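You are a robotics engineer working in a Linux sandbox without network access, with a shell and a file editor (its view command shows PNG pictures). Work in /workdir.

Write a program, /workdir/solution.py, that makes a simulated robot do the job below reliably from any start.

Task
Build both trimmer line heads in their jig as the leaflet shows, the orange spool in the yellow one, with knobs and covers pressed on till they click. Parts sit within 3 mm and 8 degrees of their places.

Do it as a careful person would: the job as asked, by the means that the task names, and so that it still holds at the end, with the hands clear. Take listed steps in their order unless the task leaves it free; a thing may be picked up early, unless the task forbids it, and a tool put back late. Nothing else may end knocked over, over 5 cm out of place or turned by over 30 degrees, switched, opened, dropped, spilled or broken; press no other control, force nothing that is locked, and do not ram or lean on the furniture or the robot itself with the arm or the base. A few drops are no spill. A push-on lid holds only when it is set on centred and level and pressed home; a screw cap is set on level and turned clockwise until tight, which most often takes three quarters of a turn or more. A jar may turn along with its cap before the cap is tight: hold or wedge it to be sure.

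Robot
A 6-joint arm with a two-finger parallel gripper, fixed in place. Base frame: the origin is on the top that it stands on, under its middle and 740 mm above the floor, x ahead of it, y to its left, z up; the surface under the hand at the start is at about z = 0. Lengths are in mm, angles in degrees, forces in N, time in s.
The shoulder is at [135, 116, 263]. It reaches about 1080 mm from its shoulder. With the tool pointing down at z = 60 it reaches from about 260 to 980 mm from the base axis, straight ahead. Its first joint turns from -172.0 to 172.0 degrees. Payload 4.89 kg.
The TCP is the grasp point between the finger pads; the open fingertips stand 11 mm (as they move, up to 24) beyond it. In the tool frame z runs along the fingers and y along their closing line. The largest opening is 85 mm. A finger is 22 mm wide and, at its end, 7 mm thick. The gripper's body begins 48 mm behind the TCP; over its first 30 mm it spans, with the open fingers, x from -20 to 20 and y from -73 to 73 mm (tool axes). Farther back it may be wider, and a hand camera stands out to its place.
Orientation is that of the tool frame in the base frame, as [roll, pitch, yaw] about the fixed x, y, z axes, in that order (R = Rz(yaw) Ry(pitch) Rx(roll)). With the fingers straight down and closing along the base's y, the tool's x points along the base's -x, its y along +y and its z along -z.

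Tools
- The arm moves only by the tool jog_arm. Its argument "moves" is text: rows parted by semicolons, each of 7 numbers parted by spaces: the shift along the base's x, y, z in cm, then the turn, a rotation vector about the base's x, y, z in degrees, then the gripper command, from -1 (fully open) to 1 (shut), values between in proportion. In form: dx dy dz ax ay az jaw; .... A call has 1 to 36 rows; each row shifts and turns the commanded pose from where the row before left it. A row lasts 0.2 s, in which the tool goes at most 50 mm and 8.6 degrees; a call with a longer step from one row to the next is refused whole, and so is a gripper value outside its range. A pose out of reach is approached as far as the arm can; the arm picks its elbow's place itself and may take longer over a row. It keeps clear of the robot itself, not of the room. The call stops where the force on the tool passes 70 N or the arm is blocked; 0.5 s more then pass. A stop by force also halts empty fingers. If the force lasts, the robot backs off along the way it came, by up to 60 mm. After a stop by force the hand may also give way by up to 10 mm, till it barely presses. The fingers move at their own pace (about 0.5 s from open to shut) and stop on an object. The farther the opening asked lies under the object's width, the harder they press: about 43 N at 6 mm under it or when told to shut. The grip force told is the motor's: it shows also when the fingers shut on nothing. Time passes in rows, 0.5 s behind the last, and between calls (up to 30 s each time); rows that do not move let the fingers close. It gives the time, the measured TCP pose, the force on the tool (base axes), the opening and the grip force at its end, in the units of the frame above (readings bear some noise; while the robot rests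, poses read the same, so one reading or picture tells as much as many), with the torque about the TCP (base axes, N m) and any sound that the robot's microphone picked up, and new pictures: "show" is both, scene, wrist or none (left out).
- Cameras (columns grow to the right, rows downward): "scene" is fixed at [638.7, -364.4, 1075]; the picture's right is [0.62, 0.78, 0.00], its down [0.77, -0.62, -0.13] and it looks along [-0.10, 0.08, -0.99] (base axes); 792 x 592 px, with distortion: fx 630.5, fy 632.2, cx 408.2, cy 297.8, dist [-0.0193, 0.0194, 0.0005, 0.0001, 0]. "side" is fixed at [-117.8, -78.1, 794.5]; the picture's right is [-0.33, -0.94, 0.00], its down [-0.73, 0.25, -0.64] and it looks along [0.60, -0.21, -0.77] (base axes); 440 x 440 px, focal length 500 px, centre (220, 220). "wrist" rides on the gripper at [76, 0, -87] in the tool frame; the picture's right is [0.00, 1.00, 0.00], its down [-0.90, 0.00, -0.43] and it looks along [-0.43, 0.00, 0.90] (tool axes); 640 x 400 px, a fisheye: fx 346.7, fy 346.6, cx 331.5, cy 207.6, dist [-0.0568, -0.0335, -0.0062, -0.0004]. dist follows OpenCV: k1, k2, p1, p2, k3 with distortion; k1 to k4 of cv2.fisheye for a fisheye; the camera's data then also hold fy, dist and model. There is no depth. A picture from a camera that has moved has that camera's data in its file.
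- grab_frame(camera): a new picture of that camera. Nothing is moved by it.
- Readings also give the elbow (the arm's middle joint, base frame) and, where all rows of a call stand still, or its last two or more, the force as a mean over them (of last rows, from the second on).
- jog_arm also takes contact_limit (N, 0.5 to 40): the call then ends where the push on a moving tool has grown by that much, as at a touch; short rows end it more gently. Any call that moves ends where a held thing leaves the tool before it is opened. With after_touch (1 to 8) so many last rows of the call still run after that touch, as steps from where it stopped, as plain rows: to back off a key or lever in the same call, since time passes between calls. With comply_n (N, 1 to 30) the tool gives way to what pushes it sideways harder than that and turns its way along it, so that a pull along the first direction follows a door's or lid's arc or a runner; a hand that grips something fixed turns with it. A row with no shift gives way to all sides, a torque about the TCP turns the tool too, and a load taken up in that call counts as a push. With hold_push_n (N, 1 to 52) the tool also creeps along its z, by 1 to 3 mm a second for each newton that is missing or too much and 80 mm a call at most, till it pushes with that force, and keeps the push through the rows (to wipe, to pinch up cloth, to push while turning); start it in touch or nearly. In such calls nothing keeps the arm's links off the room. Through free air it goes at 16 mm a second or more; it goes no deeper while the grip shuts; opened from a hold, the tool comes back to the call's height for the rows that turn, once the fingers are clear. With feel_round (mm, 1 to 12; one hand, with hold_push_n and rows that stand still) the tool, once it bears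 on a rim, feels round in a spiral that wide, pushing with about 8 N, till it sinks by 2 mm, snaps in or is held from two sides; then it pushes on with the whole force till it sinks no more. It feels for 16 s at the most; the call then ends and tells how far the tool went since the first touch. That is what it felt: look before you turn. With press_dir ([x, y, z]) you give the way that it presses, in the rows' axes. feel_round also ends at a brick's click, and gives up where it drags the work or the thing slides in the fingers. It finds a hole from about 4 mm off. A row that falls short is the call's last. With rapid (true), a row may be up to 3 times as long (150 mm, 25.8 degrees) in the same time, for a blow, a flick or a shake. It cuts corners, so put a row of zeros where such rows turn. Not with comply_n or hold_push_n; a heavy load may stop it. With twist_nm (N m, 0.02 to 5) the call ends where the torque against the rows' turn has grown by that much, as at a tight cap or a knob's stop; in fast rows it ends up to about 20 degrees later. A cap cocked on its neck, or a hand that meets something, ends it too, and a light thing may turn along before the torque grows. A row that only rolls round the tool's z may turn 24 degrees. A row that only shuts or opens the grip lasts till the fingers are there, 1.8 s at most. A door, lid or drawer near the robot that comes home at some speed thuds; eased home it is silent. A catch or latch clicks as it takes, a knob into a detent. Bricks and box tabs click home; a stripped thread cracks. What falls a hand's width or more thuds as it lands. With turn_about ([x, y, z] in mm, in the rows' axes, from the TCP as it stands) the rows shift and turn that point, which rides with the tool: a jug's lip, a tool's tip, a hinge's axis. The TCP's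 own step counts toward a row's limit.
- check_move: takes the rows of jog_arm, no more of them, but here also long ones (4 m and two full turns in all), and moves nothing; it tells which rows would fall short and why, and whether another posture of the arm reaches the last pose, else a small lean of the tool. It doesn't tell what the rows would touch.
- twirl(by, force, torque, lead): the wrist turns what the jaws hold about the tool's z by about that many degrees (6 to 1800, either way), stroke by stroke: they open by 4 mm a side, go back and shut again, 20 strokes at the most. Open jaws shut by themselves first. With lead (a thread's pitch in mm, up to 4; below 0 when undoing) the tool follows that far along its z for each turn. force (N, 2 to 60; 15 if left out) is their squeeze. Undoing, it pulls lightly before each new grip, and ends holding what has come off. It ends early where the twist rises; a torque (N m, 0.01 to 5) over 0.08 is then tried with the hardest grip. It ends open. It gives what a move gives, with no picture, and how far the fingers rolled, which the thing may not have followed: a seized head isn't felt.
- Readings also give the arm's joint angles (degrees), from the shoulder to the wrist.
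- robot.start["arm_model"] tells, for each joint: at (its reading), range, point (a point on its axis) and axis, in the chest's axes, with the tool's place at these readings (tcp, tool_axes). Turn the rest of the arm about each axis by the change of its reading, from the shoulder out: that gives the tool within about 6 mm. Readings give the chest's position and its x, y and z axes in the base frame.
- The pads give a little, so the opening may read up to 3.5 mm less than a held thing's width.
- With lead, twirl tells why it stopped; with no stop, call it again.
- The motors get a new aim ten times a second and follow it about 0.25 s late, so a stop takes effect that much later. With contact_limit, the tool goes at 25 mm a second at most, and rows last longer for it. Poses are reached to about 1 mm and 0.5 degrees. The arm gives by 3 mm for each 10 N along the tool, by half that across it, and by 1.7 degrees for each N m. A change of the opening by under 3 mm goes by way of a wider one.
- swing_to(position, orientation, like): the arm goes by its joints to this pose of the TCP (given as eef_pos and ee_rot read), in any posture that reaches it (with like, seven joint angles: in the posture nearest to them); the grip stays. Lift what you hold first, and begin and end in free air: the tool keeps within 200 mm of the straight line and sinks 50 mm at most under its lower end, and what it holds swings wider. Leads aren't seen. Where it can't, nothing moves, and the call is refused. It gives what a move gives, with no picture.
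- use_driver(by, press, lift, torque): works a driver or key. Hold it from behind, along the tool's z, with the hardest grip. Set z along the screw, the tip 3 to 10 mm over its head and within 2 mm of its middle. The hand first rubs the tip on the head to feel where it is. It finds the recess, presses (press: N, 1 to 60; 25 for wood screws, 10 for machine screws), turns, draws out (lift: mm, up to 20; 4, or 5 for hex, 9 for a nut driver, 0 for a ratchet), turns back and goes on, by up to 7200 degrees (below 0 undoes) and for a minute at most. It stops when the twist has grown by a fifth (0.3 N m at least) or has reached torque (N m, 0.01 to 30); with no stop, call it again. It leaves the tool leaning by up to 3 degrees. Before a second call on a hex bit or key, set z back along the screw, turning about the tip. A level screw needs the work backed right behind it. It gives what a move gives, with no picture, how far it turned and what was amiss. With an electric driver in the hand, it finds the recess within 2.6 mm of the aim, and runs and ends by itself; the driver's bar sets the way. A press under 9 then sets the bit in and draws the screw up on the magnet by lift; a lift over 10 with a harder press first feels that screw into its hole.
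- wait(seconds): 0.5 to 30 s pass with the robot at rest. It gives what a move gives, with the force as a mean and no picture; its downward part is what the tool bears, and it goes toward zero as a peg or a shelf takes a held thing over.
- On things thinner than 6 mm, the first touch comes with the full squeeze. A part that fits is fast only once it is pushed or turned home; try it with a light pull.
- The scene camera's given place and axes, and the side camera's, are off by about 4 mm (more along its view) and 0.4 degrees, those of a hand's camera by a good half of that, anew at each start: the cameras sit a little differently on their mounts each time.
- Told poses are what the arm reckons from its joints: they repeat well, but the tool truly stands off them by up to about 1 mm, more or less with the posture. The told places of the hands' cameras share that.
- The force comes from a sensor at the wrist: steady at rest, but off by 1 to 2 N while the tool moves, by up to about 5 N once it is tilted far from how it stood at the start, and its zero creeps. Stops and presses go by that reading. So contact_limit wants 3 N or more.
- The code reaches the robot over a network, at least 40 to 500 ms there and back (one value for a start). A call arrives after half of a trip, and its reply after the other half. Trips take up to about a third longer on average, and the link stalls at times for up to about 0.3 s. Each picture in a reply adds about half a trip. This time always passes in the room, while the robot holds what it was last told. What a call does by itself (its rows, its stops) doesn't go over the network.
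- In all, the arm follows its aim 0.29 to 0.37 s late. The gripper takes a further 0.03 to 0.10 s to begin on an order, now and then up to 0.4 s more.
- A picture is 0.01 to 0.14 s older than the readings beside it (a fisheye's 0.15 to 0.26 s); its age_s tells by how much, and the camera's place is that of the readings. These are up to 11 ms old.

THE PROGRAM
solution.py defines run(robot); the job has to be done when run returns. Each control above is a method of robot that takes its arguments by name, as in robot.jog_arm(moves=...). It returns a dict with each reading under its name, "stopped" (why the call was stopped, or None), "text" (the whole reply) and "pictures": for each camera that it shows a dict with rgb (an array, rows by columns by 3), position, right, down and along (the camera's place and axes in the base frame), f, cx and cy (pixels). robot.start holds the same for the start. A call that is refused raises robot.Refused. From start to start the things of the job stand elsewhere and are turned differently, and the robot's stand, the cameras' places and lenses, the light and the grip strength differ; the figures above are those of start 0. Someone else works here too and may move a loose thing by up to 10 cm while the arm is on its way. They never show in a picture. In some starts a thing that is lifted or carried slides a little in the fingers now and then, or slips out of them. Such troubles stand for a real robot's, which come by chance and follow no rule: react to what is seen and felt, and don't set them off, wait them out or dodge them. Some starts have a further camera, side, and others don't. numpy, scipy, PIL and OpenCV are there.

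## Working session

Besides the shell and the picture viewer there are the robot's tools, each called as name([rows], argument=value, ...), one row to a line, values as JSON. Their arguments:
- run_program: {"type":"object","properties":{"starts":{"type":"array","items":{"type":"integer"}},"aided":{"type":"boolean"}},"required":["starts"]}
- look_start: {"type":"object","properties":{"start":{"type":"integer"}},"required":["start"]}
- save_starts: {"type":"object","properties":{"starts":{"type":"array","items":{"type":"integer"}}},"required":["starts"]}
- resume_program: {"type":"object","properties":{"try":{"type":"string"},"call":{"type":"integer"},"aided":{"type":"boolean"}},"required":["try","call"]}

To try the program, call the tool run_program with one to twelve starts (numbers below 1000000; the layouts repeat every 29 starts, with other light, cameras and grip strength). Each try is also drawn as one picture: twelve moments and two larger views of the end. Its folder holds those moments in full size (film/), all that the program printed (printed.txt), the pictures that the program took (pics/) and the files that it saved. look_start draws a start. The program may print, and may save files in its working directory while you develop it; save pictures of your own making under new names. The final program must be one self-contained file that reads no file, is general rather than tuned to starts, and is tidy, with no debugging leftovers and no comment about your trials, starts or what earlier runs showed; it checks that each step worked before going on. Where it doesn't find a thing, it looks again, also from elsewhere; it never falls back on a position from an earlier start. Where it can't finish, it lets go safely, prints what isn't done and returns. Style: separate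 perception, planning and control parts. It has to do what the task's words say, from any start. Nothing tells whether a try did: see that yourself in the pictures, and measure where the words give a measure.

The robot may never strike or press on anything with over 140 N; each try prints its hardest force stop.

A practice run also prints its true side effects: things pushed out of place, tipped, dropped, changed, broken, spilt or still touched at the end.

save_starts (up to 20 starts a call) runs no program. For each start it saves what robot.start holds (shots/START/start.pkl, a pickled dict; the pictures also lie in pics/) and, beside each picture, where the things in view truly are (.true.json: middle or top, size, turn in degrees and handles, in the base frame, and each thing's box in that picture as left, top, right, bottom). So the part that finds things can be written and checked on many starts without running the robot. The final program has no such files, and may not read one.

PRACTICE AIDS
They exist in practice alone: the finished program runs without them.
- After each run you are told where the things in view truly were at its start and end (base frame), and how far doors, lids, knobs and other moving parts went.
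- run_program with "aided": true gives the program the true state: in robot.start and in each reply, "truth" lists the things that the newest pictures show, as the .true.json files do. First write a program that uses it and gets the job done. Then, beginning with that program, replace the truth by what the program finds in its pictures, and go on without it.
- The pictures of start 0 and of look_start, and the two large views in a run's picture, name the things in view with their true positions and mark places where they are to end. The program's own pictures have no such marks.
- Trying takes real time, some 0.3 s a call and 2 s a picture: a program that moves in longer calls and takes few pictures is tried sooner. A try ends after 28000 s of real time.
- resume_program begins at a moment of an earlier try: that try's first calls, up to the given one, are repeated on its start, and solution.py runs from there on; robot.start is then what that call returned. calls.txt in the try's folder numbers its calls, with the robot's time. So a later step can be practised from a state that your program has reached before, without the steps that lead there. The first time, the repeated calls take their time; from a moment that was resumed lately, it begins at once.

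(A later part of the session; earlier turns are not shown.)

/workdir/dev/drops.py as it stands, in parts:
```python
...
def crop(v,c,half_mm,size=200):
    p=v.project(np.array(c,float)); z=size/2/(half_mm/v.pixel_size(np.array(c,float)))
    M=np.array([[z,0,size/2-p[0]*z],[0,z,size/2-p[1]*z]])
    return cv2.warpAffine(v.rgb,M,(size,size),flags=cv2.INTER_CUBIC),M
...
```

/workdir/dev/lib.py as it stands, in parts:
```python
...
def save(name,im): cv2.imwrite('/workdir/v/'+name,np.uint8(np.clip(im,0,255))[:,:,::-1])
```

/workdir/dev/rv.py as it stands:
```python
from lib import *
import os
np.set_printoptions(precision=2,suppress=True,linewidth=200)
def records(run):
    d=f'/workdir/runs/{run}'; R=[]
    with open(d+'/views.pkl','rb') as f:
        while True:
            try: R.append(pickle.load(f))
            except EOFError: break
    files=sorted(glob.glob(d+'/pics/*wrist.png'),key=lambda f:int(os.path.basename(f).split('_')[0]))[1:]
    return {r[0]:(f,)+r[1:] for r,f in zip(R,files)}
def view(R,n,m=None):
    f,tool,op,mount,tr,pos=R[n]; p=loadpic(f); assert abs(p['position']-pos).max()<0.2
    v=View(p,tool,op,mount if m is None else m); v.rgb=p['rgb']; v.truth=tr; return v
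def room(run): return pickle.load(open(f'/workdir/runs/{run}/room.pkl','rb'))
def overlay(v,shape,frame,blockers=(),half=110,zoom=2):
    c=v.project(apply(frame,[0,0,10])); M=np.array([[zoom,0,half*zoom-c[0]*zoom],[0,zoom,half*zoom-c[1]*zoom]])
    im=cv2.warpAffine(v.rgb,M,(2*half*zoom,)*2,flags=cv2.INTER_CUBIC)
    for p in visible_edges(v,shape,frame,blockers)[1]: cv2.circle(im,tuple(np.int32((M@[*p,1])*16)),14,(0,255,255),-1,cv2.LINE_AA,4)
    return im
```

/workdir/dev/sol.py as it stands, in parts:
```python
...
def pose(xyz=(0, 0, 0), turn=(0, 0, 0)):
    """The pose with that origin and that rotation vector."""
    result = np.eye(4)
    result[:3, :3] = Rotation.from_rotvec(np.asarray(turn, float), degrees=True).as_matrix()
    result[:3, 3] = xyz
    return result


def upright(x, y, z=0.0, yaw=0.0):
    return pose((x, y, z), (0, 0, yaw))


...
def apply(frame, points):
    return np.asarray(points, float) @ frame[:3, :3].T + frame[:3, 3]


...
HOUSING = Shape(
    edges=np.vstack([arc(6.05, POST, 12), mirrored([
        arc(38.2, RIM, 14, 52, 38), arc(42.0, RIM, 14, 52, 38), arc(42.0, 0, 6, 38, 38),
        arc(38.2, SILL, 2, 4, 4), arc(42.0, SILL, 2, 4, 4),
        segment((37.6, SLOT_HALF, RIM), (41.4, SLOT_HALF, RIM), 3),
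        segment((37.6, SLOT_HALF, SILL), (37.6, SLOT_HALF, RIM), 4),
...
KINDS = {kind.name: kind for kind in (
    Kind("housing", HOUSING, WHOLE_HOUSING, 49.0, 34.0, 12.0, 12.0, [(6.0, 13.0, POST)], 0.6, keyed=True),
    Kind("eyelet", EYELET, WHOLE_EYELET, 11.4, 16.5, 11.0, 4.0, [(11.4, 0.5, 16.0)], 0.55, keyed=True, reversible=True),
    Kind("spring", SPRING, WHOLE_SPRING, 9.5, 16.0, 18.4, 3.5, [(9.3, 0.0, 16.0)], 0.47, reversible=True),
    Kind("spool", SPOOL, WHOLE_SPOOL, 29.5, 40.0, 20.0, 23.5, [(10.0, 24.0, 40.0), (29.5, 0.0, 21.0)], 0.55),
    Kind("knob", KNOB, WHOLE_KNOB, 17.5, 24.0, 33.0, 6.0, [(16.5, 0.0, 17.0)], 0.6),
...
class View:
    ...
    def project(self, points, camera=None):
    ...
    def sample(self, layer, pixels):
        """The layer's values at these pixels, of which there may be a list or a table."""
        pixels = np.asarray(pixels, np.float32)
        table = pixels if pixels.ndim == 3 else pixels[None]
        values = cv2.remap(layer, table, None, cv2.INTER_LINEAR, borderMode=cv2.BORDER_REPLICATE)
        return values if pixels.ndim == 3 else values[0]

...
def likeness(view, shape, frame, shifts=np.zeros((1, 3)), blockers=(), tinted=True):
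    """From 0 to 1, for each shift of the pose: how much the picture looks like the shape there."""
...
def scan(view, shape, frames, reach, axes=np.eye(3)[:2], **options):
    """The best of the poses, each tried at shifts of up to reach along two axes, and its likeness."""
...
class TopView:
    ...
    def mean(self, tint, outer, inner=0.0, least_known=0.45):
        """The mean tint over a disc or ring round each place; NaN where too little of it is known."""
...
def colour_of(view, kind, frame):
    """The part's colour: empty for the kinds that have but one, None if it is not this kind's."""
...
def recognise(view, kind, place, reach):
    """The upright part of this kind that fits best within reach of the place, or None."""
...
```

run_program(starts=[47,76,110,111,112,113,114,115,116,117])

```text
start 47: the program ran to its end; ended at 798 s after 457 calls; force stops 0; side effects: none; picture: runs/024_start47/film.png
truly, at the start (base frame, mm): line eyelet middle [252.0, -876.0, 8.0], turned -157.0 degrees; line eyelet middle [393.0, -688.0, 8.0], turned -153.0 degrees; yellow housing middle [521.0, -557.0, 17.0], turned 102.0 degrees; coil spring middle [280.0, -786.0, 8.0], turned 80.0 degrees; orange line spool middle [333.0, -744.0, 20.0], turned 23.0 degrees; line eyelet middle [-123.0, -360.0, 8.0], turned -27.0 degrees; line eyelet middle [123.0, -401.0, 8.0], turned -82.0 degrees; red housing middle [302.0, -403.0, 17.0], turned -38.0 degrees; coil spring middle [-143.0, -300.0, 8.0], turned 118.0 degrees; green line spool middle [147.0, -287.0, 20.0], turned 34.0 degrees; bump knob middle [369.0, -927.0, 12.0], turned -152.0 degrees; yellow cover middle [133.0, -656.0, 10.0], turned 90.0 degrees; bump knob middle [66.0, -441.0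, 12.0], turned -45.0 degrees; red cover middle [17.0, -539.0, 10.0], turned 165.0 degrees; line head leaflet middle [-52.0, -745.0, 133.0], turned 138.0 degrees
truly, at the end (base frame, mm): line eyelet middle [192.0, -546.0, 31.0], turned 135.0 degrees; line eyelet middle [289.0, -642.0, 31.0], turned 135.0 degrees; yellow housing middle [261.0, -614.0, 27.0], turned 135.0 degrees; coil spring middle [260.0, -615.0, 22.0], turned -9.0 degrees; orange line spool middle [261.0, -615.0, 38.0], turned -19.0 degrees; line eyelet middle [136.0, -490.0, 31.0], turned -45.0 degrees; line eyelet middle [233.0, -587.0, 31.0], turned -44.0 degrees; red housing middle [164.0, -518.0, 27.0], turned -45.0 degrees; green line spool middle [164.0, -518.0, 38.0], turned 84.0 degrees; bump knob middle [164.0, -518.0, 56.0], turned 171.0 degrees; yellow cover middle [261.0, -614.0, 49.0], turned 175.0 degrees; bump knob middle [261.0, -615.0, 56.0], turned 8.0 degrees; red cover middle [164.0, -518.0, 49.0], turned 118.0 degrees; line head leaflet middle [-52.0, -745.0, 133.0], turned 138.0 degrees
Both heads are built.

start 76: the program ran to its end; ended at 776 s after 479 calls; force stops 0; side effects: none; picture: runs/024_start76/film.png
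truly, at the start (base frame, mm): line eyelet middle [252.0, -876.0, 8.0], turned -157.0 degrees; line eyelet middle [393.0, -688.0, 8.0], turned -153.0 degrees; yellow housing middle [521.0, -557.0, 17.0], turned 102.0 degrees; coil spring middle [280.0, -786.0, 8.0], turned 80.0 degrees; orange line spool middle [333.0, -744.0, 20.0], turned 23.0 degrees; line eyelet middle [-123.0, -360.0, 8.0], turned -27.0 degrees; line eyelet middle [123.0, -401.0, 8.0], turned -82.0 degrees; red housing middle [302.0, -403.0, 17.0], turned -38.0 degrees; coil spring middle [-143.0, -300.0, 8.0], turned 118.0 degrees; green line spool middle [147.0, -287.0, 20.0], turned 34.0 degrees; bump knob middle [369.0, -927.0, 12.0], turned -152.0 degrees; yellow cover middle [133.0, -656.0, 10.0], turned 90.0 degrees; bump knob middle [66.0, -441.0, 12.0], turned -45.0 degrees; red cover middle [17.0, -539.0, 10.0], turned 165.0 degrees
truly, at the end (base frame, mm): line eyelet middle [192.0, -545.0, 31.0], turned 136.0 degrees; line eyelet middle [288.0, -642.0, 31.0], turned 136.0 degrees; yellow housing middle [260.0, -614.0, 27.0], turned 135.0 degrees; coil spring middle [260.0, -614.0, 22.0], turned -9.0 degrees; orange line spool middle [260.0, -614.0, 38.0], turned -28.0 degrees; line eyelet middle [136.0, -491.0, 31.0], turned -44.0 degrees; line eyelet middle [232.0, -586.0, 31.0], turned -44.0 degrees; red housing middle [164.0, -518.0, 27.0], turned -44.0 degrees; coil spring middle [164.0, -518.0, 22.0], turned 149.0 degrees; green line spool middle [164.0, -518.0, 38.0], turned -26.0 degrees; bump knob middle [164.0, -518.0, 56.0], turned 151.0 degrees; yellow cover middle [260.0, -614.0, 49.0], turned 0.0 degrees; bump knob middle [260.0, -614.0, 56.0], turned -147.0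 degrees; red cover middle [164.0, -518.0, 49.0], turned 130.0 degrees; line head leaflet middle [-52.0, -745.0, 133.0], turned 138.0 degrees
Trying again with the eyelet of the yellow head: the eyelet does not sit in the fingers as it did.
Trying again with the eyelet of the yellow head: the eyelet does not sit in the fingers as it did.
Trying again with the eyelet of the red head: the eyelet has moved.
Both heads are built.

start 110: the program ran to its end; ended at 767 s after 450 calls; force stops 0; side effects: none; picture: runs/024_start110/film.png
truly, at the start (base frame, mm): line eyelet middle [480.0, -140.0, 8.0], turned 97.0 degrees; line eyelet middle [834.0, -201.0, 8.0], turned 69.0 degrees; yellow housing middle [792.0, -116.0, 17.0], turned -117.0 degrees; coil spring middle [663.0, -75.0, 8.0], turned 132.0 degrees; orange line spool middle [883.0, -446.0, 20.0], turned 158.0 degrees; line eyelet middle [307.0, -325.0, 8.0], turned 64.0 degrees; line eyelet middle [175.0, -278.0, 8.0], turned 173.0 degrees; red housing middle [292.0, -129.0, 17.0], turned 138.0 degrees; coil spring middle [285.0, -231.0, 8.0], turned -150.0 degrees; green line spool middle [454.0, -76.0, 20.0], turned 1.0 degrees; bump knob middle [516.0, -405.0, 12.0], turned 20.0 degrees; yellow cover middle [782.0, -279.0, 10.0], turned 169.0 degrees; bump knob middle [272.0, -470.0, 12.0], turned -123.0 degrees; red cover middle [398.0, -381.0, 10.0], turned 156.0 degrees; line head leaflet middle [545.0, -565.0, 133.0], turned 178.0 degrees
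truly, at the end (base frame, mm): line eyelet middle [579.0, -250.0, 31.0], turned 179.0 degrees; line eyelet middle [658.0, -250.0, 31.0], turned 0.0 degrees; yellow housing middle [618.0, -250.0, 27.0], turned 180.0 degrees; coil spring middle [619.0, -251.0, 22.0], turned 86.0 degrees; orange line spool middle [619.0, -250.0, 38.0], turned 113.0 degrees; line eyelet middle [522.0, -249.0, 31.0], turned 0.0 degrees; line eyelet middle [443.0, -249.0, 31.0], turned -180.0 degrees; red housing middle [482.0, -249.0, 27.0], turned 180.0 degrees; coil spring middle [483.0, -250.0, 22.0], turned 165.0 degrees; green line spool middle [482.0, -250.0, 38.0], turned -37.0 degrees; bump knob middle [619.0, -250.0, 56.0], turned -25.0 degrees; yellow cover middle [618.0, -250.0, 49.0], turned 128.0 degrees; bump knob middle [482.0, -250.0, 56.0], turned -122.0 degrees; red cover middle [482.0, -249.0, 49.0], turned 109.0 degrees; line head leaflet middle [545.0, -565.0, 133.0], turned 178.0 degrees
Trying again with the eyelet of the yellow head: the eyelet has slipped out.
Both heads are built.

start 111: the program ran to its end; ended at 676 s after 399 calls; force stops 0; side effects: none; picture: runs/024_start111/film.png
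truly, at the start (base frame, mm): line eyelet middle [715.0, -278.0, 8.0], turned -91.0 degrees; line eyelet middle [861.0, -413.0, 8.0], turned 59.0 degrees; yellow housing middle [867.0, -297.0, 17.0], turned -178.0 degrees; coil spring middle [821.0, -158.0, 8.0], turned -15.0 degrees; orange line spool middle [823.0, -592.0, 20.0], turned 167.0 degrees; line eyelet middle [184.0, -344.0, 8.0], turned -130.0 degrees; line eyelet middle [251.0, -211.0, 8.0], turned -59.0 degrees; red housing middle [585.0, -141.0, 17.0], turned -17.0 degrees; coil spring middle [422.0, -175.0, 8.0], turned 90.0 degrees; green line spool middle [236.0, -558.0, 20.0], turned -76.0 degrees; bump knob middle [767.0, -42.0, 12.0], turned 18.0 degrees; yellow cover middle [638.0, -449.0, 10.0], turned -1.0 degrees; bump knob middle [488.0, -127.0, 12.0], turned 103.0 degrees; red cover middle [459.0, -436.0, 10.0], turned -76.0 degrees; line head leaflet middle [530.0, -618.0, 133.0], turned 179.0 degrees
truly, at the end (base frame, mm): line eyelet middle [658.0, -301.0, 31.0], turned 180.0 degrees; line eyelet middle [580.0, -300.0, 31.0], turned 0.0 degrees; yellow housing middle [619.0, -300.0, 27.0], turned 180.0 degrees; orange line spool middle [619.0, -300.0, 38.0], turned 79.0 degrees; line eyelet middle [444.0, -300.0, 31.0], turned 180.0 degrees; line eyelet middle [522.0, -300.0, 31.0], turned 0.0 degrees; red housing middle [483.0, -300.0, 27.0], turned 0.0 degrees; coil spring middle [619.0, -301.0, 22.0], turned 31.0 degrees; green line spool middle [482.0, -300.0, 38.0], turned -95.0 degrees; bump knob middle [482.0, -300.0, 56.0], turned 18.0 degrees; yellow cover middle [619.0, -300.0, 49.0], turned -48.0 degrees; bump knob middle [619.0, -300.0, 56.0], turned 58.0 degrees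; red cover middle [483.0, -300.0, 49.0], turned -123.0 degrees; line head leaflet middle [530.0, -618.0, 133.0], turned 179.0 degrees
Trying again with the eyelet of the yellow head: the eyelet does not sit in the fingers as it did.
Trying again with the spring of the red head: the spring is not where it was seen.
Trying again with the spring of the red head: the spring is not where it was seen.
Both heads are built.

start 112: the program ran to its end; ended at 757 s after 414 calls; force stops 0; side effects: none; picture: runs/024_start112/film.png
truly, at the start (base frame, mm): line eyelet middle [437.0, 16.0, 8.0], turned 142.0 degrees; line eyelet middle [371.0, -139.0, 8.0], turned 150.0 degrees; yellow housing middle [153.0, -399.0, 17.0], turned -62.0 degrees; coil spring middle [492.0, -337.0, 8.0], turned -96.0 degrees; orange line spool middle [201.0, -135.0, 20.0], turned -173.0 degrees; line eyelet middle [262.0, -715.0, 8.0], turned -35.0 degrees; line eyelet middle [413.0, -637.0, 8.0], turned 76.0 degrees; red housing middle [127.0, -631.0, 17.0], turned -28.0 degrees; coil spring middle [263.0, -768.0, 8.0], turned -66.0 degrees; green line spool middle [464.0, -547.0, 20.0], turned -98.0 degrees; bump knob middle [172.0, -224.0, 12.0], turned 154.0 degrees; yellow cover middle [475.0, -77.0, 10.0], turned -96.0 degrees; bump knob middle [358.0, -581.0, 12.0], turned -122.0 degrees; red cover middle [429.0, -434.0, 10.0], turned 32.0 degrees; line head leaflet middle [626.0, -422.0, 133.0], turned -89.0 degrees
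truly, at the end (base frame, mm): line eyelet middle [300.0, -457.0, 31.0], turned 90.0 degrees; line eyelet middle [301.0, -244.0, 31.0], turned 90.0 degrees; yellow housing middle [300.0, -282.0, 27.0], turned -90.0 degrees; coil spring middle [300.0, -282.0, 22.0], turned -7.0 degrees; orange line spool middle [300.0, -283.0, 38.0], turned 126.0 degrees; line eyelet middle [301.0, -379.0, 31.0], turned -90.0 degrees; line eyelet middle [301.0, -322.0, 31.0], turned 90.0 degrees; red housing middle [300.0, -418.0, 27.0], turned -90.0 degrees; coil spring middle [300.0, -418.0, 22.0], turned -66.0 degrees; green line spool middle [300.0, -419.0, 38.0], turned -11.0 degrees; bump knob middle [301.0, -419.0, 56.0], turned 78.0 degrees; yellow cover middle [300.0, -282.0, 49.0], turned -53.0 degrees; bump knob middle [300.0, -283.0, 56.0], turned -124.0 degrees; red cover middle [300.0, -418.0, 49.0], turned -58.0 degrees; line head leaflet middle [626.0, -422.0, 133.0], turned -89.0 degrees
Trying again with the eyelet of the red head: the eyelet has moved.
Trying again with the knob of the yellow head: the knob has moved.
Both heads are built.

start 113: the program ran to its end; ended at 616 s after 404 calls; force stops 0; side effects: none; picture: runs/024_start113/film.png
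truly, at the start (base frame, mm): line eyelet middle [724.0, -146.0, 8.0], turned -22.0 degrees; line eyelet middle [821.0, -328.0, 8.0], turned 85.0 degrees; yellow housing middle [778.0, -251.0, 17.0], turned 174.0 degrees; coil spring middle [833.0, -124.0, 8.0], turned 144.0 degrees; orange line spool middle [761.0, -387.0, 20.0], turned 168.0 degrees; line eyelet middle [361.0, -352.0, 8.0], turned -57.0 degrees; line eyelet middle [361.0, -425.0, 8.0], turned -20.0 degrees; red housing middle [327.0, -83.0, 17.0], turned -108.0 degrees; coil spring middle [320.0, -234.0, 8.0], turned 4.0 degrees; green line spool middle [543.0, -142.0, 20.0], turned -7.0 degrees; bump knob middle [962.0, -329.0, 12.0], turned 31.0 degrees; yellow cover middle [601.0, -436.0, 10.0], turned -91.0 degrees; bump knob middle [246.0, -444.0, 12.0], turned 91.0 degrees; red cover middle [452.0, -442.0, 10.0], turned -170.0 degrees; line head leaflet middle [512.0, -620.0, 133.0], turned -178.0 degrees
truly, at the end (base frame, mm): line eyelet middle [443.0, -300.0, 31.0], turned 1.0 degrees; line eyelet middle [658.0, -300.0, 31.0], turned 0.0 degrees; yellow housing middle [618.0, -300.0, 27.0], turned -180.0 degrees; coil spring middle [483.0, -300.0, 22.0], turned 144.0 degrees; orange line spool middle [618.0, -300.0, 38.0], turned 124.0 degrees; line eyelet middle [579.0, -300.0, 31.0], turned 0.0 degrees; line eyelet middle [522.0, -300.0, 31.0], turned 0.0 degrees; red housing middle [482.0, -300.0, 27.0], turned -180.0 degrees; coil spring middle [618.0, -300.0, 22.0], turned -39.0 degrees; green line spool middle [483.0, -300.0, 38.0], turned 78.0 degrees; bump knob middle [618.0, -300.0, 56.0], turned -102.0 degrees; yellow cover middle [618.0, -300.0, 49.0], turned 180.0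 degrees; bump knob middle [483.0, -300.0, 56.0], turned 46.0 degrees; red cover middle [482.0, -300.0, 49.0], turned 144.0 degrees; line head leaflet middle [512.0, -620.0, 133.0], turned -178.0 degrees
Trying again with the eyelet of the red head: the eyelet does not sit in the fingers as it did.
Both heads are built.

start 114: the program ran to its end; ended at 736 s after 455 calls; force stops 0; side effects: none; picture: runs/024_start114/film.png
truly, at the start (base frame, mm): line eyelet middle [963.0, -187.0, 8.0], turned 168.0 degrees; line eyelet middle [853.0, -300.0, 8.0], turned 65.0 degrees; yellow housing middle [839.0, -526.0, 17.0], turned -4.0 degrees; coil spring middle [861.0, -220.0, 8.0], turned 79.0 degrees; orange line spool middle [780.0, -339.0, 20.0], turned 124.0 degrees; line eyelet middle [239.0, -324.0, 8.0], turned -146.0 degrees; line eyelet middle [368.0, -139.0, 8.0], turned 152.0 degrees; red housing middle [261.0, -123.0, 17.0], turned 178.0 degrees; coil spring middle [208.0, -383.0, 8.0], turned -3.0 degrees; green line spool middle [377.0, -278.0, 20.0], turned 78.0 degrees; bump knob middle [747.0, -95.0, 12.0], turned -25.0 degrees; yellow cover middle [651.0, -427.0, 10.0], turned -19.0 degrees; bump knob middle [154.0, -308.0, 12.0], turned -150.0 degrees; red cover middle [428.0, -440.0, 10.0], turned 173.0 degrees
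truly, at the end (base frame, mm): line eyelet middle [443.0, -300.0, 31.0], turned -180.0 degrees; line eyelet middle [657.0, -299.0, 31.0], turned 0.0 degrees; yellow housing middle [619.0, -300.0, 27.0], turned 0.0 degrees; coil spring middle [619.0, -300.0, 22.0], turned 78.0 degrees; orange line spool middle [619.0, -300.0, 38.0], turned 81.0 degrees; line eyelet middle [521.0, -300.0, 31.0], turned -180.0 degrees; line eyelet middle [580.0, -301.0, 31.0], turned -180.0 degrees; red housing middle [482.0, -300.0, 27.0], turned -180.0 degrees; coil spring middle [483.0, -301.0, 22.0], turned -2.0 degrees; green line spool middle [483.0, -301.0, 38.0], turned 61.0 degrees; bump knob middle [619.0, -300.0, 56.0], turned -69.0 degrees; yellow cover middle [619.0, -300.0, 49.0], turned 65.0 degrees; bump knob middle [483.0, -301.0, 56.0], turned 150.0 degrees; red cover middle [482.0, -300.0, 49.0], turned 128.0 degrees; line head leaflet middle [495.0, -618.0, 133.0], turned 179.0 degrees
Trying again with the red housing of the red head: the red housing has slipped out.
Trying again with the eyelet of the yellow head: the eyelet is not where it was seen.
Trying again with the eyelet of the red head: the eyelet has slipped out.
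Both heads are built.

start 115: the program ran to its end; ended at 776 s after 404 calls; force stops 0; side effects: none; picture: runs/024_start115/film.png
truly, at the start (base frame, mm): line eyelet middle [693.0, -470.0, 8.0], turned -66.0 degrees; line eyelet middle [759.0, -593.0, 8.0], turned 26.0 degrees; yellow housing middle [688.0, -204.0, 17.0], turned -127.0 degrees; coil spring middle [504.0, -387.0, 8.0], turned -151.0 degrees; orange line spool middle [914.0, -306.0, 20.0], turned 98.0 degrees; line eyelet middle [322.0, -385.0, 8.0], turned -88.0 degrees; line eyelet middle [270.0, -407.0, 8.0], turned 133.0 degrees; red housing middle [505.0, -128.0, 17.0], turned 67.0 degrees; coil spring middle [238.0, -178.0, 8.0], turned -19.0 degrees; green line spool middle [292.0, -299.0, 20.0], turned -142.0 degrees; bump knob middle [755.0, -436.0, 12.0], turned -86.0 degrees; yellow cover middle [595.0, -451.0, 10.0], turned -180.0 degrees; bump knob middle [368.0, -207.0, 12.0], turned -160.0 degrees; red cover middle [401.0, -454.0, 10.0], turned 174.0 degrees
truly, at the end (base frame, mm): line eyelet middle [608.0, -300.0, 31.0], turned 0.0 degrees; yellow housing middle [569.0, -300.0, 27.0], turned -180.0 degrees; coil spring middle [569.0, -300.0, 22.0], turned -120.0 degrees; orange line spool middle [569.0, -300.0, 38.0], turned 96.0 degrees; line eyelet middle [530.0, -300.0, 31.0], turned 0.0 degrees; line eyelet middle [471.0, -300.0, 31.0], turned -180.0 degrees; red housing middle [432.0, -300.0, 27.0], turned 0.0 degrees; coil spring middle [433.0, -300.0, 22.0], turned -19.0 degrees; green line spool middle [433.0, -300.0, 38.0], turned 179.0 degrees; bump knob middle [433.0, -300.0, 56.0], turned -130.0 degrees; yellow cover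 middle [569.0, -300.0, 49.0], turned 132.0 degrees; bump knob middle [569.0, -300.0, 56.0], turned -85.0 degrees; red cover middle [432.0, -300.0, 49.0], turned 128.0 degrees; line head leaflet middle [488.0, -624.0, 133.0], turned 179.0 degrees
Both heads are built.

start 116: the program ran to its end; ended at 584 s after 402 calls; force stops 0; side effects: none; picture: runs/024_start116/film.png
truly, at the start (base frame, mm): line eyelet middle [576.0, -120.0, 8.0], turned 86.0 degrees; line eyelet middle [725.0, -218.0, 8.0], turned -117.0 degrees; yellow housing middle [875.0, -312.0, 17.0], turned -168.0 degrees; coil spring middle [699.0, -268.0, 8.0], turned 117.0 degrees; orange line spool middle [474.0, -86.0, 20.0], turned -105.0 degrees; line eyelet middle [383.0, -90.0, 8.0], turned 94.0 degrees; line eyelet middle [291.0, -318.0, 8.0], turned 54.0 degrees; red housing middle [351.0, -4.0, 17.0], turned -67.0 degrees; coil spring middle [203.0, -310.0, 8.0], turned -123.0 degrees; green line spool middle [289.0, -228.0, 20.0], turned 178.0 degrees; bump knob middle [650.0, -61.0, 12.0], turned -64.0 degrees; yellow cover middle [675.0, -398.0, 10.0], turned -80.0 degrees; bump knob middle [252.0, -363.0, 12.0], turned -90.0 degrees; red cover middle [532.0, -375.0, 10.0], turned -50.0 degrees; line head leaflet middle [383.0, -565.0, 133.0], turned -177.0 degrees
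truly, at the end (base frame, mm): line eyelet middle [529.0, -250.0, 31.0], turned -1.0 degrees; line eyelet middle [608.0, -250.0, 31.0], turned 179.0 degrees; yellow housing middle [568.0, -250.0, 27.0], turned 180.0 degrees; coil spring middle [569.0, -250.0, 22.0], turned 72.0 degrees; orange line spool middle [569.0, -250.0, 38.0], turned 138.0 degrees; line eyelet middle [393.0, -250.0, 31.0], turned 180.0 degrees; line eyelet middle [472.0, -250.0, 31.0], turned 0.0 degrees; red housing middle [432.0, -249.0, 27.0], turned 0.0 degrees; coil spring middle [432.0, -249.0, 22.0], turned -34.0 degrees; green line spool middle [433.0, -250.0, 38.0], turned 132.0 degrees; bump knob middle [569.0, -250.0, 56.0], turned -110.0 degrees; yellow cover middle [568.0, -250.0, 49.0], turned -123.0 degrees; bump knob middle [433.0, -250.0, 56.0], turned -135.0 degrees; red cover middle [432.0, -249.0, 49.0], turned 38.0 degrees; line head leaflet middle [383.0, -565.0, 133.0], turned -177.0 degrees
Trying again with the eyelet of the yellow head: the eyelet does not sit in the fingers as it did.
Both heads are built.

start 117: the program ran to its end; ended at 948 s after 454 calls; force stops 0; side effects: none; picture: runs/024_start117/film.png
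truly, at the start (base frame, mm): line eyelet middle [851.0, -398.0, 8.0], turned 63.0 degrees; line eyelet middle [605.0, -443.0, 8.0], turned 179.0 degrees; yellow housing middle [681.0, -136.0, 17.0], turned -15.0 degrees; coil spring middle [722.0, -403.0, 8.0], turned 22.0 degrees; orange line spool middle [774.0, -282.0, 20.0], turned -83.0 degrees; line eyelet middle [162.0, -350.0, 8.0], turned -65.0 degrees; line eyelet middle [346.0, -352.0, 8.0], turned 152.0 degrees; red housing middle [373.0, -151.0, 17.0], turned -154.0 degrees; coil spring middle [369.0, -258.0, 8.0], turned -71.0 degrees; green line spool middle [272.0, -370.0, 20.0], turned 108.0 degrees; bump knob middle [861.0, -501.0, 12.0], turned 47.0 degrees; yellow cover middle [516.0, -120.0, 10.0], turned -128.0 degrees; bump knob middle [255.0, -540.0, 12.0], turned 172.0 degrees; red cover middle [464.0, -429.0, 10.0], turned 116.0 degrees
truly, at the end (base frame, mm): line eyelet middle [444.0, -300.0, 31.0], turned 0.0 degrees; line eyelet middle [658.0, -300.0, 31.0], turned -179.0 degrees; yellow housing middle [619.0, -300.0, 27.0], turned 0.0 degrees; coil spring middle [619.0, -300.0, 22.0], turned 21.0 degrees; orange line spool middle [618.0, -300.0, 38.0], turned -127.0 degrees; line eyelet middle [522.0, -300.0, 31.0], turned -1.0 degrees; line eyelet middle [579.0, -300.0, 31.0], turned -180.0 degrees; red housing middle [483.0, -300.0, 27.0], turned 180.0 degrees; coil spring middle [482.0, -300.0, 22.0], turned -86.0 degrees; green line spool middle [483.0, -300.0, 38.0], turned 65.0 degrees; bump knob middle [798.0, -541.0, 12.0], turned 50.0 degrees; yellow cover middle [516.0, -120.0, 10.0], turned -128.0 degrees; bump knob middle [618.0, -300.0, 56.0], turned 162.0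 degrees; red cover middle [464.0, -429.0, 10.0], turned 116.0 degrees; line head leaflet middle [537.0, -604.0, 133.0], turned -180.0 degrees
Trying again with the yellow housing of the yellow head: the yellow housing is not where it was seen.
Trying again with the yellow housing of the yellow head: the yellow housing is not where it was seen.
Trying again with the yellow housing of the yellow head: the yellow housing is not where it was seen.
Trying again with the yellow housing of the yellow head: the yellow housing is not where it was seen.
Trying again with the yellow housing of the yellow head: the yellow housing is not where it was seen.
Trying again with the spring of the yellow head: the spring does not sit in the fingers as it did.
Trying again with the knob of the yellow head: the knob has moved.
Trying again with the knob of the red head: the knob is out of the hand's reach.
Trying again with the knob of the red head: the knob is out of the hand's reach.
Trying again with the knob of the red head: the knob is out of the hand's reach.
Trying again with the knob of the red head: the knob is out of the hand's reach.
Stopped: no knob was found that the hand can take.
Not done: knob of the red head; yellow cover of the yellow head; red cover of the red head.
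```

```bash
cd /workdir; python3 dev/summ.py 024; grep -v "^   >" runs/024_start117/log.txt | head -90 | cut -c1-200
```

```text
024_start110 placed 14 t 766.60
  184.50 p31 eyelet yellow: TROUBLE the eyelet has slipped out
  200.00 p35 eyelet yellow: FOUND eyelet (True, array([ 696.4, -241.9,    6. ]), 89) []
  409.20 p62 eyelet red: FOUND eyelet (False, array([ 174.6, -277.8,    8.3]), 0) []
  685.60 p105 knob red: 2 checks, off [-0.28  0.04] score 0.64 []
  724.60 p111 yellow cover yellow: 2 checks, off [-0.18 -0.27] score 0.57 []
024_start111 placed 14 t 675.80
  96.60 p18 yellow housing yellow: 2 checks, off [ 0.36 -0.26] score 0.57 []
  191.20 p36 eyelet yellow: TROUBLE the eyelet does not sit in the fingers as it did
  380.90 p66 spring red: TROUBLE the spring is not where it was seen
  392.20 p68 spring red: TROUBLE the spring is not where it was seen
024_start112 placed 14 t 756.40
  98.80 p17 yellow housing yellow: 2 checks, off [-0.61 -0.2 ] score 0.57 []
  147.90 p26 red housing red: 2 checks, off [-0.68 -0.39] score 0.55 []
  238.60 p41 eyelet red: TROUBLE the eyelet has moved
  550.50 p84 knob yellow: TROUBLE the knob has moved
  594.80 p89 knob yellow: 2 checks, off [0.04 0.37] score 0.62 []
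024_start113 placed 14 t 615.60
  247.40 p44 eyelet red: TROUBLE the eyelet does not sit in the fingers as it did
  541.00 p93 knob red: 2 checks, off [ 0.4  -0.07] score 0.61 []
024_start114 placed 14 t 735.70
  130.50 p23 red housing red: TROUBLE the red housing has slipped out
  150.30 p28 red housing red: FOUND red housing (False, array([ 329.4, -173.1,   17. ]), 0) []
  233.80 p42 eyelet yellow: TROUBLE the eyelet is not where it was seen
  285.50 p51 eyelet red: TROUBLE the eyelet has slipped out
  299.20 p55 eyelet red: FOUND eyelet (True, array([ 497.5, -298.8,   21.9]), 1) []
  397.80 p69 eyelet red: FOUND eyelet (False, array([ 962.5, -187.2,    8.3]), 0) []
024_start115 placed 14 t 775.00
  328.60 p50 eyelet red: FOUND eyelet (False, array([ 692.1, -468.1,    8.2]), 0) []
024_start116 placed 14 t 583.70
  172.40 p31 eyelet yellow: TROUBLE the eyelet does not sit in the fingers as it did
  515.20 p92 knob red: 2 checks, off [ 0.62 -0.15] score 0.61 []
024_start117 placed 11 t 948.10
  59.90 p12 yellow housing yellow: TROUBLE the yellow housing is not where it was seen
  73.60 p15 yellow housing yellow: TROUBLE the yellow housing is not where it was seen
  85.40 p18 yellow housing yellow: TROUBLE the yellow housing is not where it was seen
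  97.80 p21 yellow housing yellow: TROUBLE the yellow housing is not where it was seen
  114.20 p25 yellow housing yellow: FOUND yellow housing (True, array([ 681. , -135. ,   16.9]), 0) []
  149.60 p27 yellow housing yellow: TROUBLE the yellow housing is not where it was seen
  231.50 p42 red housing red: 2 checks, off [ 0.26 -0.47] score 0.58 []
  413.50 p71 spring yellow: TROUBLE the spring does not sit in the fingers as it did
  584.90 p97 knob yellow: TROUBLE the knob has moved
  627.70 p102 knob yellow: 2 checks, off [0.18 0.21] score 0.61 []
  645.40 p105 knob red: TROUBLE the knob is out of the hand's reach
  645.40 p105 knob red: TROUBLE the knob is out of the hand's reach
  645.40 p105 knob red: TROUBLE the knob is out of the hand's reach
  645.40 p105 knob red: TROUBLE the knob is out of the hand's reach
024_start47 placed 14 t 797.40
  68.50 p14 yellow housing yellow: FOUND yellow housing (False, array([ 521. , -556.5,   17. ]), 0) []
  116.10 p21 yellow housing yellow: 2 checks, off [ 0.62 -0.32] score 0.56 []
  157.70 p29 red housing red: 2 checks, off [ 0.29 -0.24] score 0.59 []
  604.10 p91 knob yellow: 2 checks, off [-0.24 -0.33] score 0.64 []
024_start76 placed 14 t 776.20
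  138.80 p29 eyelet yellow: TROUBLE the eyelet does not sit in the fingers as it did
  198.40 p39 eyelet yellow: TROUBLE the eyelet does not sit in the fingers as it did
  294.90 p55 eyelet red: TROUBLE the eyelet has moved
jig [ 550.67 -298.94    0.  ] 0.11 mount [ 75.45  -2.94 -85.06] leaflet [  -7.01 -209.95    0.  ] -179.97
  stock red housing [ 373.71 -150.09   17.  ] False 0.79 1.01 []
  stock spring [ 722.28 -402.36    8.  ] False 0.51 0.95 []
  stock spring [ 369.69 -256.75    8.  ] False 0.58 0.89 []
  stock eyelet [ 605.95 -441.7     8.25] False 0.76 0.83 []
  stock yellow housing [ 681.08 -135.28   17.  ] False 0.81 1.01 []
  stock yellow cover [ 515.48 -118.31    9.5 ] False 0.64 1.01 []
  stock orange spool [ 774.66 -280.7    20.  ] False 0.73 0.96 []
  stock spring [ 721.69 -402.8     8.  ] False 0.64 0.86 []
  stock eyelet [ 606.13 -442.16    8.25] False 0.86 0.79 []
  stock yellow cover [ 515.78 -118.59    9.5 ] False 0.70 0.98 []
  stock red housing [ 373.83 -150.29   17.  ] False 0.80 1.02 []
  stock red cover [ 465.82 -427.29    9.5 ] False 0.77 0.79 []
  stock spring [ 370.45 -256.73    8.  ] False 0.64 0.90 []
  stock eyelet [ 347.83 -351.03    8.25] False 0.72 0.90 []
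===== yellow housing of the yellow head
overlook []
   direct gaps [  59.   58.   59.   62.   66.   72.   73.   73.   73.   70.   65. -100. -100.   58.   59.   62.   66.   72.   73.   73.   73.   70.   65.   61.]
grasp yellow housing direct
above None None []
above None None []
TROUBLE the yellow housing is not where it was seen
===== yellow housing of the yellow head
  stock yellow housing [ 681.6  -134.33   17.  ] False 0.68 0.90 []
  stock orange spool [ 774.73 -279.37   20.  ] False 0.73 0.97 []
   direct gaps [  60.   59.   60.   63.   67.   73.   73.   73.   73.   70.   66. -100. -100.   59.   60.   63.   67.   73.   73.   73.   73.   70.   66.   62.]
grasp yellow housing direct
above None None []
above None None []
TROUBLE the yellow housing is not where it was seen
===== yellow housing of the yellow head
  stock red housing [ 374.   -149.48   17.  ] False 0.76 1.12 []
  stock yellow housing [ 680.86 -135.02   17.  ] False 0.63 0.85 []
   direct gaps [  59.   58.   59.   62.   66.   72.   73.   73.   73.   70.   65. -100. -100.   58.   59.   62.   66.   72.   73.   73.   73.   70.   65.   61.]
grasp yellow housing direct
above None None []
above None None []
TROUBLE the yellow housing is not where it was seen
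===== yellow housing of the yellow head
  stock yellow housing [ 681.03 -134.74   17.  ] False 0.61 0.84 []
  stock red housing [ 374.37 -149.64   17.  ] False 0.78 1.28 []
   direct gaps [  59.   58.   59.   62.   67.   72.   73.   73.   73.   70.   65. -100. -100.   58.   59.   62.   67.   72.   73.   73.   73.   70.   65.   62.]
grasp yellow housing direct
above None None []
above None None []
TROUBLE the yellow housing is not where it was seen
===== yellow housing of the yellow head
  stock yellow cover [ 516.13 -117.6     9.5 ] False 0.62 1.10 []
  stock orange spool [ 774.04 -279.65   20.  ] False 0.76 1.11 []
  stray [ 680.51 -137.66   20.  ] 59.26 False False
lying (array([ 680.97, -134.95,   16.86]), np.float64(0.27924132910963767), np.float64(0.6009767405809615), np.float64(3.419530775798483))
standing None None
FOUND yellow housing (True, array([ 681. , -135. ,   16.9]), 0) []
  stock yellow housing [ 680.97 -134.95   16.86] True 0.60 0.00 []
   cost 8.39
grasp yellow housing (array([ 680.97, -134.97,   38.66]), 81, 0, np.int64(0), np.True_, np.float64(25.0), np.float64(12.0))
settle 0 [-0.17 -0.13  0.16] [ 0.02  0.1  -0.04]
===== yellow housing of the yellow head
SETDOWN [ 790.13 -154.75   16.96] []
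   direct gaps [  55.   57.   61.   66.   73.   73.   73.   73.   67.   61.   57.   55.   55.   57.   61.   66.   73.   70.   70.   73.   67.   61. -100. -100.]
grasp yellow housing direct
above None None []
above None None []
TROUBLE the yellow housing is not where it was seen
===== yellow housing of the yellow head
  stock yellow housing [ 790.68 -154.72   17.  ] False 0.74 0.81 []
  stock orange spool [ 774.69 -280.76   20.  ] False 0.76 0.79 []
  stock knob [ 861.75 -498.8    12.  ] False 0.73 1.18 []
  stock spring [ 723.06 -401.85    8.  ] False 0.66 0.91 []
  stock eyelet [ 851.3  -396.72    8.25] False 0.67 0.99 []
   direct gaps [  56.   56.   58.   62.   67.   73.   70.   70.   73.   68.   62. -100. -100.   56.   58.   62.   67.   73.   73.   73.   73.   68.   62.   58.]
grasp yellow housing direct
above yellow housing (array([ 790.47, -154.57,   -0.  ]), np.float64(164.59370722669686), 0.7344878212345212) []
  stock yellow housing [ 790.47 -154.56   17.  ] False 0.73 0.56 []
  stock yellow housing [ 790.47 -154.57   17.  ] False 0.73 0.56 []
   direct gaps [  56.   56.   58.   62.   67.   73.   70.   70.   73.   68.   62. -100. -100.   56.   58.   62.   67.   73.   73.   73.   73.   68.   62.   58.]
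grasp yellow housing direct
near 0.65 []
two [ 790.39 -154.51   -0.39] 164.57
settle 0 [ 0.11 -0.09  1.09] [-0.05 -0.19 -0.13]
settle 1 [ 0.21 -0.29 -0.21] [ 0.18  0.26 -0.13]
held [-0.47  0.   36.48] -> [-0.49  0.21 36.48] 90.35
load yellow housing 90.35 expected at [ 790.39 -154.49   16.61] []
load yellow housing 90.35 expected at [ 619.21 -298.54   43.52] []
flat [-0.02 -0.05 -0.  ] 0.07 0.53
target [ 0.02 -0.04  0.  ] 0.01 0.73
settle 0 [0.56 0.42 6.72] [-0.4  -0.2   0.07]
settle 1 [-0.01 -0.02  0.31] [0.3  0.   0.07]
INSERT yellow housing of the yellow head short -0.69 off [-0.07 -0.06] [] []
   seen -0.21 0.42
```

View /workdir/runs/024_start117/film.png

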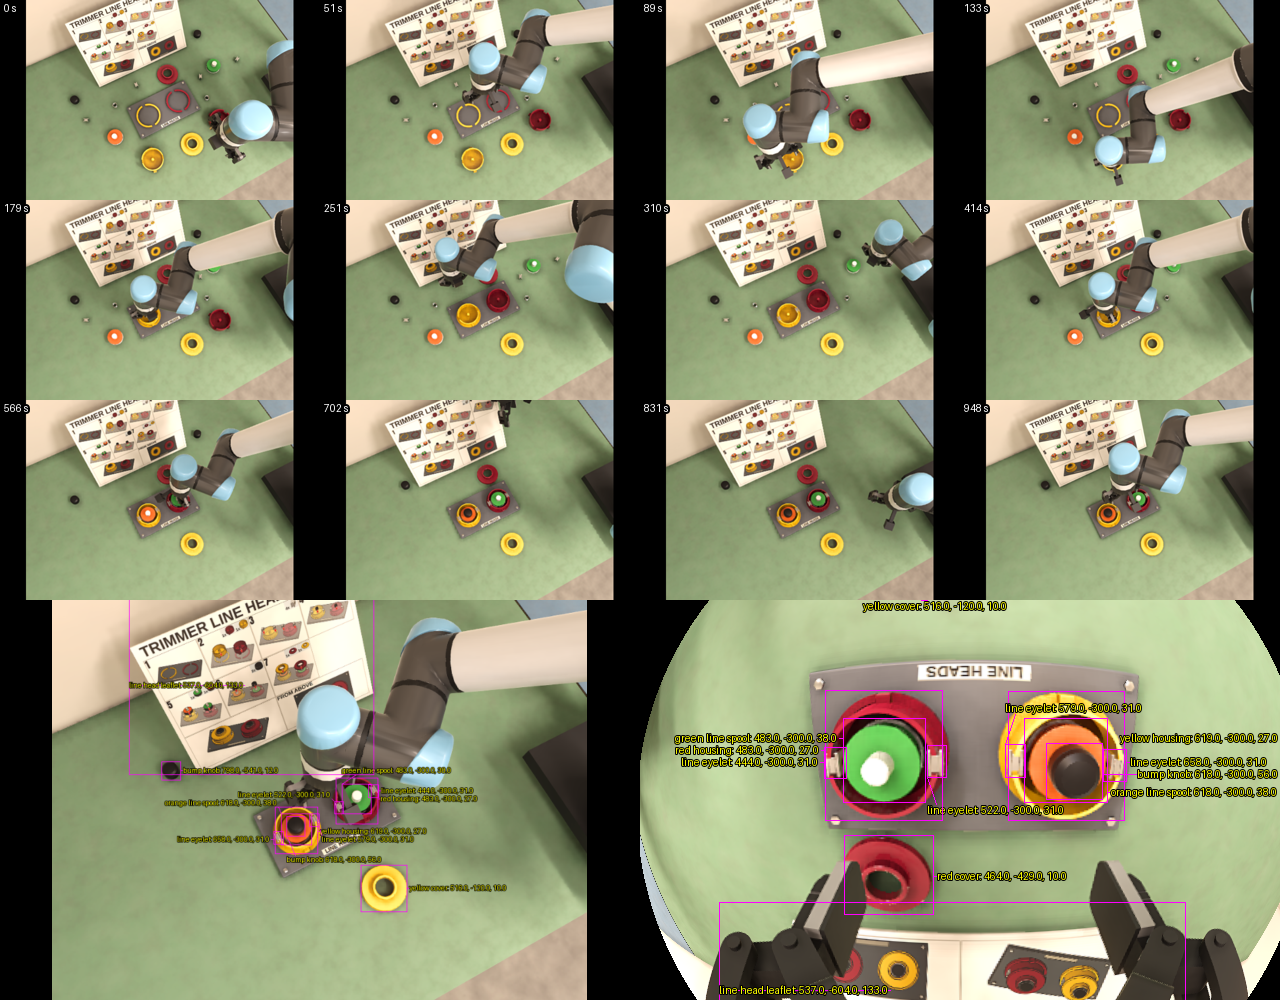

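```bash
cd /workdir/dev && cat t11.py; python3 - <<'EOF'
from drops import *
import sol
sol.note=lambda *a: None
R=records('024_start117')
ims=[]
for n in (11,12,14,15,26,27):
    v=view(R,n); c=np.array([681,-135,0.]) if n<20 else np.array([790.4,-154.6,0])
    ims.append(crop(v,c+[0,0,17],75,320)[0])
    for k in ('housing','cover'):
        p=recognise(v,KINDS[k],c,12); print(n,k,p and (p.colour,p.score,p.pose[:3,3]))
    p,s=scan(v,HOUSING,[upright(*c[:2],yaw=y) for y in range(0,180,3)],2)
    print('   ',s,likeness(v,HOUSING,p,tinted=False),colour_of(v,KINDS['housing'],p))
    px=v.project(apply(p,HOUSING.inside)); print('   hue',v.sample(v.hue,px).round(),'\n   sat',v.sample(v.saturation,px),'\n   thing',v.sample(v.tints['thing'],px).mean())
save('a.png',np.vstack([np.hstack(ims[:3]),np.hstack(ims[3:])]))
EOF
grep -v "^   >" ../runs/024_start117/log.txt | grep -A14 "===== knob of the red" | head -60 | cut -c1-220
```

```text
from rv import *
ims=[]
for a in sys.argv[1:]:
    run,n=a.split(':'); R=records(run); v=view(R,int(n)); ims.append(v.rgb)
if len(ims)%2: ims.append(ims[0]*0)
save('a.png',np.vstack([np.hstack(ims[i:i+2]) for i in range(0,len(ims),2)]))
11 housing ('yellow', 0.5011075505460043, array([ 682.2 , -139.14,   -0.  ]))
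11 cover ('yellow', 0.3813472821189605, array([ 682.31, -140.77,   -0.  ]))
    0.5306691521198202 [0.57] yellow
   hue [ 84.  86.  88.  83.  85.  87.  87.  89.  96. 101. 117. 150. 156. 131.  97.  87.  65.  67.  48.  46.  55.  56.  56.  51.  82.  97. 103. 100. 100.  96.  85.  79.] 
   sat [0.26 0.26 0.26 0.33 0.29 0.27 0.26 0.25 0.21 0.19 0.13 0.12 0.12 0.11 0.17 0.21 0.48 0.36 0.39 0.62 0.65 0.68 0.65 0.68 0.26 0.2  0.17 0.19 0.19 0.2  0.24 0.29] 
   thing 0.56297135
12 housing ('yellow', 0.5146342068384899, array([ 678.61, -138.67,   -0.  ]))
12 cover ('yellow', 0.3333149244715299, array([ 691.57, -133.88,    0.  ]))
    0.5179911536737953 [0.62] yellow
   hue [87. 87. 87. 86. 87. 86. 86. 88. 88. 88. 89. 88. 90. 93. 95. 96. 54. 49. 44. 45. 52. 56. 57. 48. 92. 92. 93. 93. 82. 75. 86. 91.] 
   sat [0.28 0.28 0.27 0.29 0.27 0.29 0.29 0.27 0.26 0.26 0.24 0.25 0.24 0.23 0.21 0.21 0.75 0.81 0.8  0.79 0.75 0.68 0.68 0.87 0.24 0.24 0.23 0.23 0.34 0.37 0.27 0.24] 
   thing 0.48487526
14 housing ('yellow', 0.48397876954746794, array([ 683.53, -138.45,    0.  ]))
14 cover ('yellow', 0.374625950332187, array([ 681.22, -135.65,    0.  ]))
    0.5002208428135884 [0.61] yellow
   hue [ 96.  92.  94.  89.  90.  93.  94.  96. 104. 113. 137. 156. 156. 146. 119. 110.  70.  73.  49.  45.  57.  58.  62.  53. 106. 111. 110. 108. 106. 100.  98. 102.] 
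   sat [0.23 0.25 0.24 0.28 0.27 0.25 0.24 0.23 0.19 0.15 0.14 0.14 0.14 0.14 0.14 0.16 0.48 0.36 0.4  0.63 0.65 0.68 0.62 0.68 0.18 0.16 0.16 0.17 0.18 0.21 0.22 0.19] 
   thing 0.4040923
15 housing ('yellow', 0.505363156862205, array([ 678.61, -138.8 ,   -0.  ]))
15 cover ('yellow', 0.336045850181781, array([ 691.53, -134.12,    0.  ]))
    0.5325511384735935 [0.63] yellow
   hue [86. 86. 83. 85. 86. 89. 87. 88. 84. 84. 87. 87. 90. 91. 94. 96. 54. 50. 44. 44. 52. 55. 56. 47. 92. 92. 93. 91. 81. 78. 87. 91.] 
   sat [0.28 0.28 0.31 0.29 0.28 0.25 0.28 0.26 0.26 0.26 0.23 0.24 0.22 0.22 0.21 0.2  0.73 0.79 0.8  0.79 0.73 0.7  0.69 0.88 0.23 0.24 0.22 0.24 0.34 0.34 0.26 0.24] 
   thing 0.5207815
26 housing ('yellow', 0.49516648756880455, array([ 791.98, -158.68,   -0.  ]))
26 cover ('yellow', 0.39409456984933455, array([ 790.62, -149.29,   -0.  ]))
    0.5231074653154604 [0.61] yellow
   hue [103.  98.  98.  95.  88.  90.  96.  98. 105. 111. 126. 153. 158. 158. 157. 134.  66.  66.  63.  51.  64.  58.  66.  53. 113. 117. 114. 118. 114. 111. 110. 113.] 
   sat [0.19 0.21 0.21 0.23 0.29 0.27 0.22 0.21 0.18 0.16 0.14 0.14 0.13 0.14 0.13 0.14 0.56 0.43 0.29 0.49 0.59 0.69 0.63 0.73 0.15 0.14 0.15 0.14 0.15 0.16 0.16 0.15] 
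   thing 0.49164742
27 housing ('yellow', 0.5464810419128009, array([ 788.29, -158.21,   -0.  ]))
27 cover ('yellow', 0.32589531066222527, array([ 800.38, -157.8 ,   -0.  ]))
    0.6272379247004153 [0.64] yellow
   hue [84. 82. 81. 81. 83. 82. 84. 84. 85. 86. 88. 86. 87. 90. 92. 95. 53. 48. 43. 44. 51. 53. 56. 46. 89. 89. 88. 88. 80. 74. 82. 87.] 
   sat [0.33 0.37 0.39 0.38 0.35 0.36 0.33 0.33 0.31 0.29 0.27 0.29 0.29 0.26 0.26 0.23 0.8  0.87 0.8  0.78 0.77 0.77 0.7  0.87 0.29 0.29 0.29 0.29 0.4  0.43 0.36 0.3 ] 
   thing 0.6666763
===== knob of the red head
overlook [0.64, 0.61, 0.63, 0.67, 0.68, 0.75, 0.0, 0.0, 0.75, 0.8, 0.74]
  stock knob [ 798.51 -539.51   12.  ] False 0.84 0.91 []
  stock spring [ 418.88 -272.22    8.  ] False 0.47 1.32 []
   direct gaps [-100. -100. -100. -100. -100. -100. -100. -100. -100. -100. -100. -100. -100. -100. -100. -100. -100. -100. -100. -100. -100. -100. -100. -100.]
   cost 68.84
grasp knob (array([ 806.3 , -525.18,   28.11]), 61, -33, np.int64(-33), np.True_, np.float64(38.0), np.float64(33.0))
above knob (array([ 798.45, -539.82,   -0.  ]), np.float64(-5.1197563906687105), 0.849908059266712) []
  stock knob [ 798.46 -539.84   12.  ] False 0.85 0.56 []
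  stock knob [ 798.45 -539.82   12.  ] False 0.85 0.56 []
   direct gaps [-100. -100. -100. -100. -100. -100. -100. -100. -100. -100. -100. -100. -100. -100. -100. -100. -100. -100. -100. -100. -100. -100. -100. -100.]
TROUBLE the knob is out of the hand's reach
===== knob of the red head
   direct gaps [-100. -100. -100. -100. -100. -100. -100. -100. -100. -100. -100. -100. -100. -100. -100. -100. -100. -100. -100. -100. -100. -100. -100. -100.]
TROUBLE the knob is out of the hand's reach
===== knob of the red head
   direct gaps [-100. -100. -100. -100. -100. -100. -100. -100. -100. -100. -100. -100. -100. -100. -100. -100. -100. -100. -100. -100. -100. -100. -100. -100.]
TROUBLE the knob is out of the hand's reach
===== knob of the red head
   direct gaps [-100. -100. -100. -100. -100. -100. -100. -100. -100. -100. -100. -100. -100. -100. -100. -100. -100. -100. -100. -100. -100. -100. -100. -100.]
TROUBLE the knob is out of the hand's reach
===== knob of the red head
  stock yellow cover [ 515.43 -117.64    9.5 ] False 0.61 0.99 []
  stray [ 500.85 -442.03   15.  ] 6.10 False False
  stock spring [ 677.34 -366.96    8.  ] False 0.52 0.90 []
  stock yellow cover [ 516.08 -118.67    9.5 ] False 0.67 0.98 []
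  stock yellow cover [ 516.77 -117.98    9.5 ] False 0.68 0.93 []
  stock red cover [ 465.41 -428.08    9.5 ] False 0.81 0.84 []
  stock yellow cover [ 515.17 -118.07    9.5 ] False 0.65 0.99 []
  stock yellow cover [ 515.68 -117.44    9.5 ] False 0.62 0.96 []
  stock yellow cover [ 515.88 -118.72    9.5 ] False 0.64 0.96 []
  stock yellow housing [ 548.65 -149.29   17.  ] False 0.65 1.39 []
  stock red cover [ 465.67 -427.78    9.5 ] False 0.73 0.98 []
  stock yellow cover [ 515.47 -118.07    9.5 ] False 0.63 1.03 []
```

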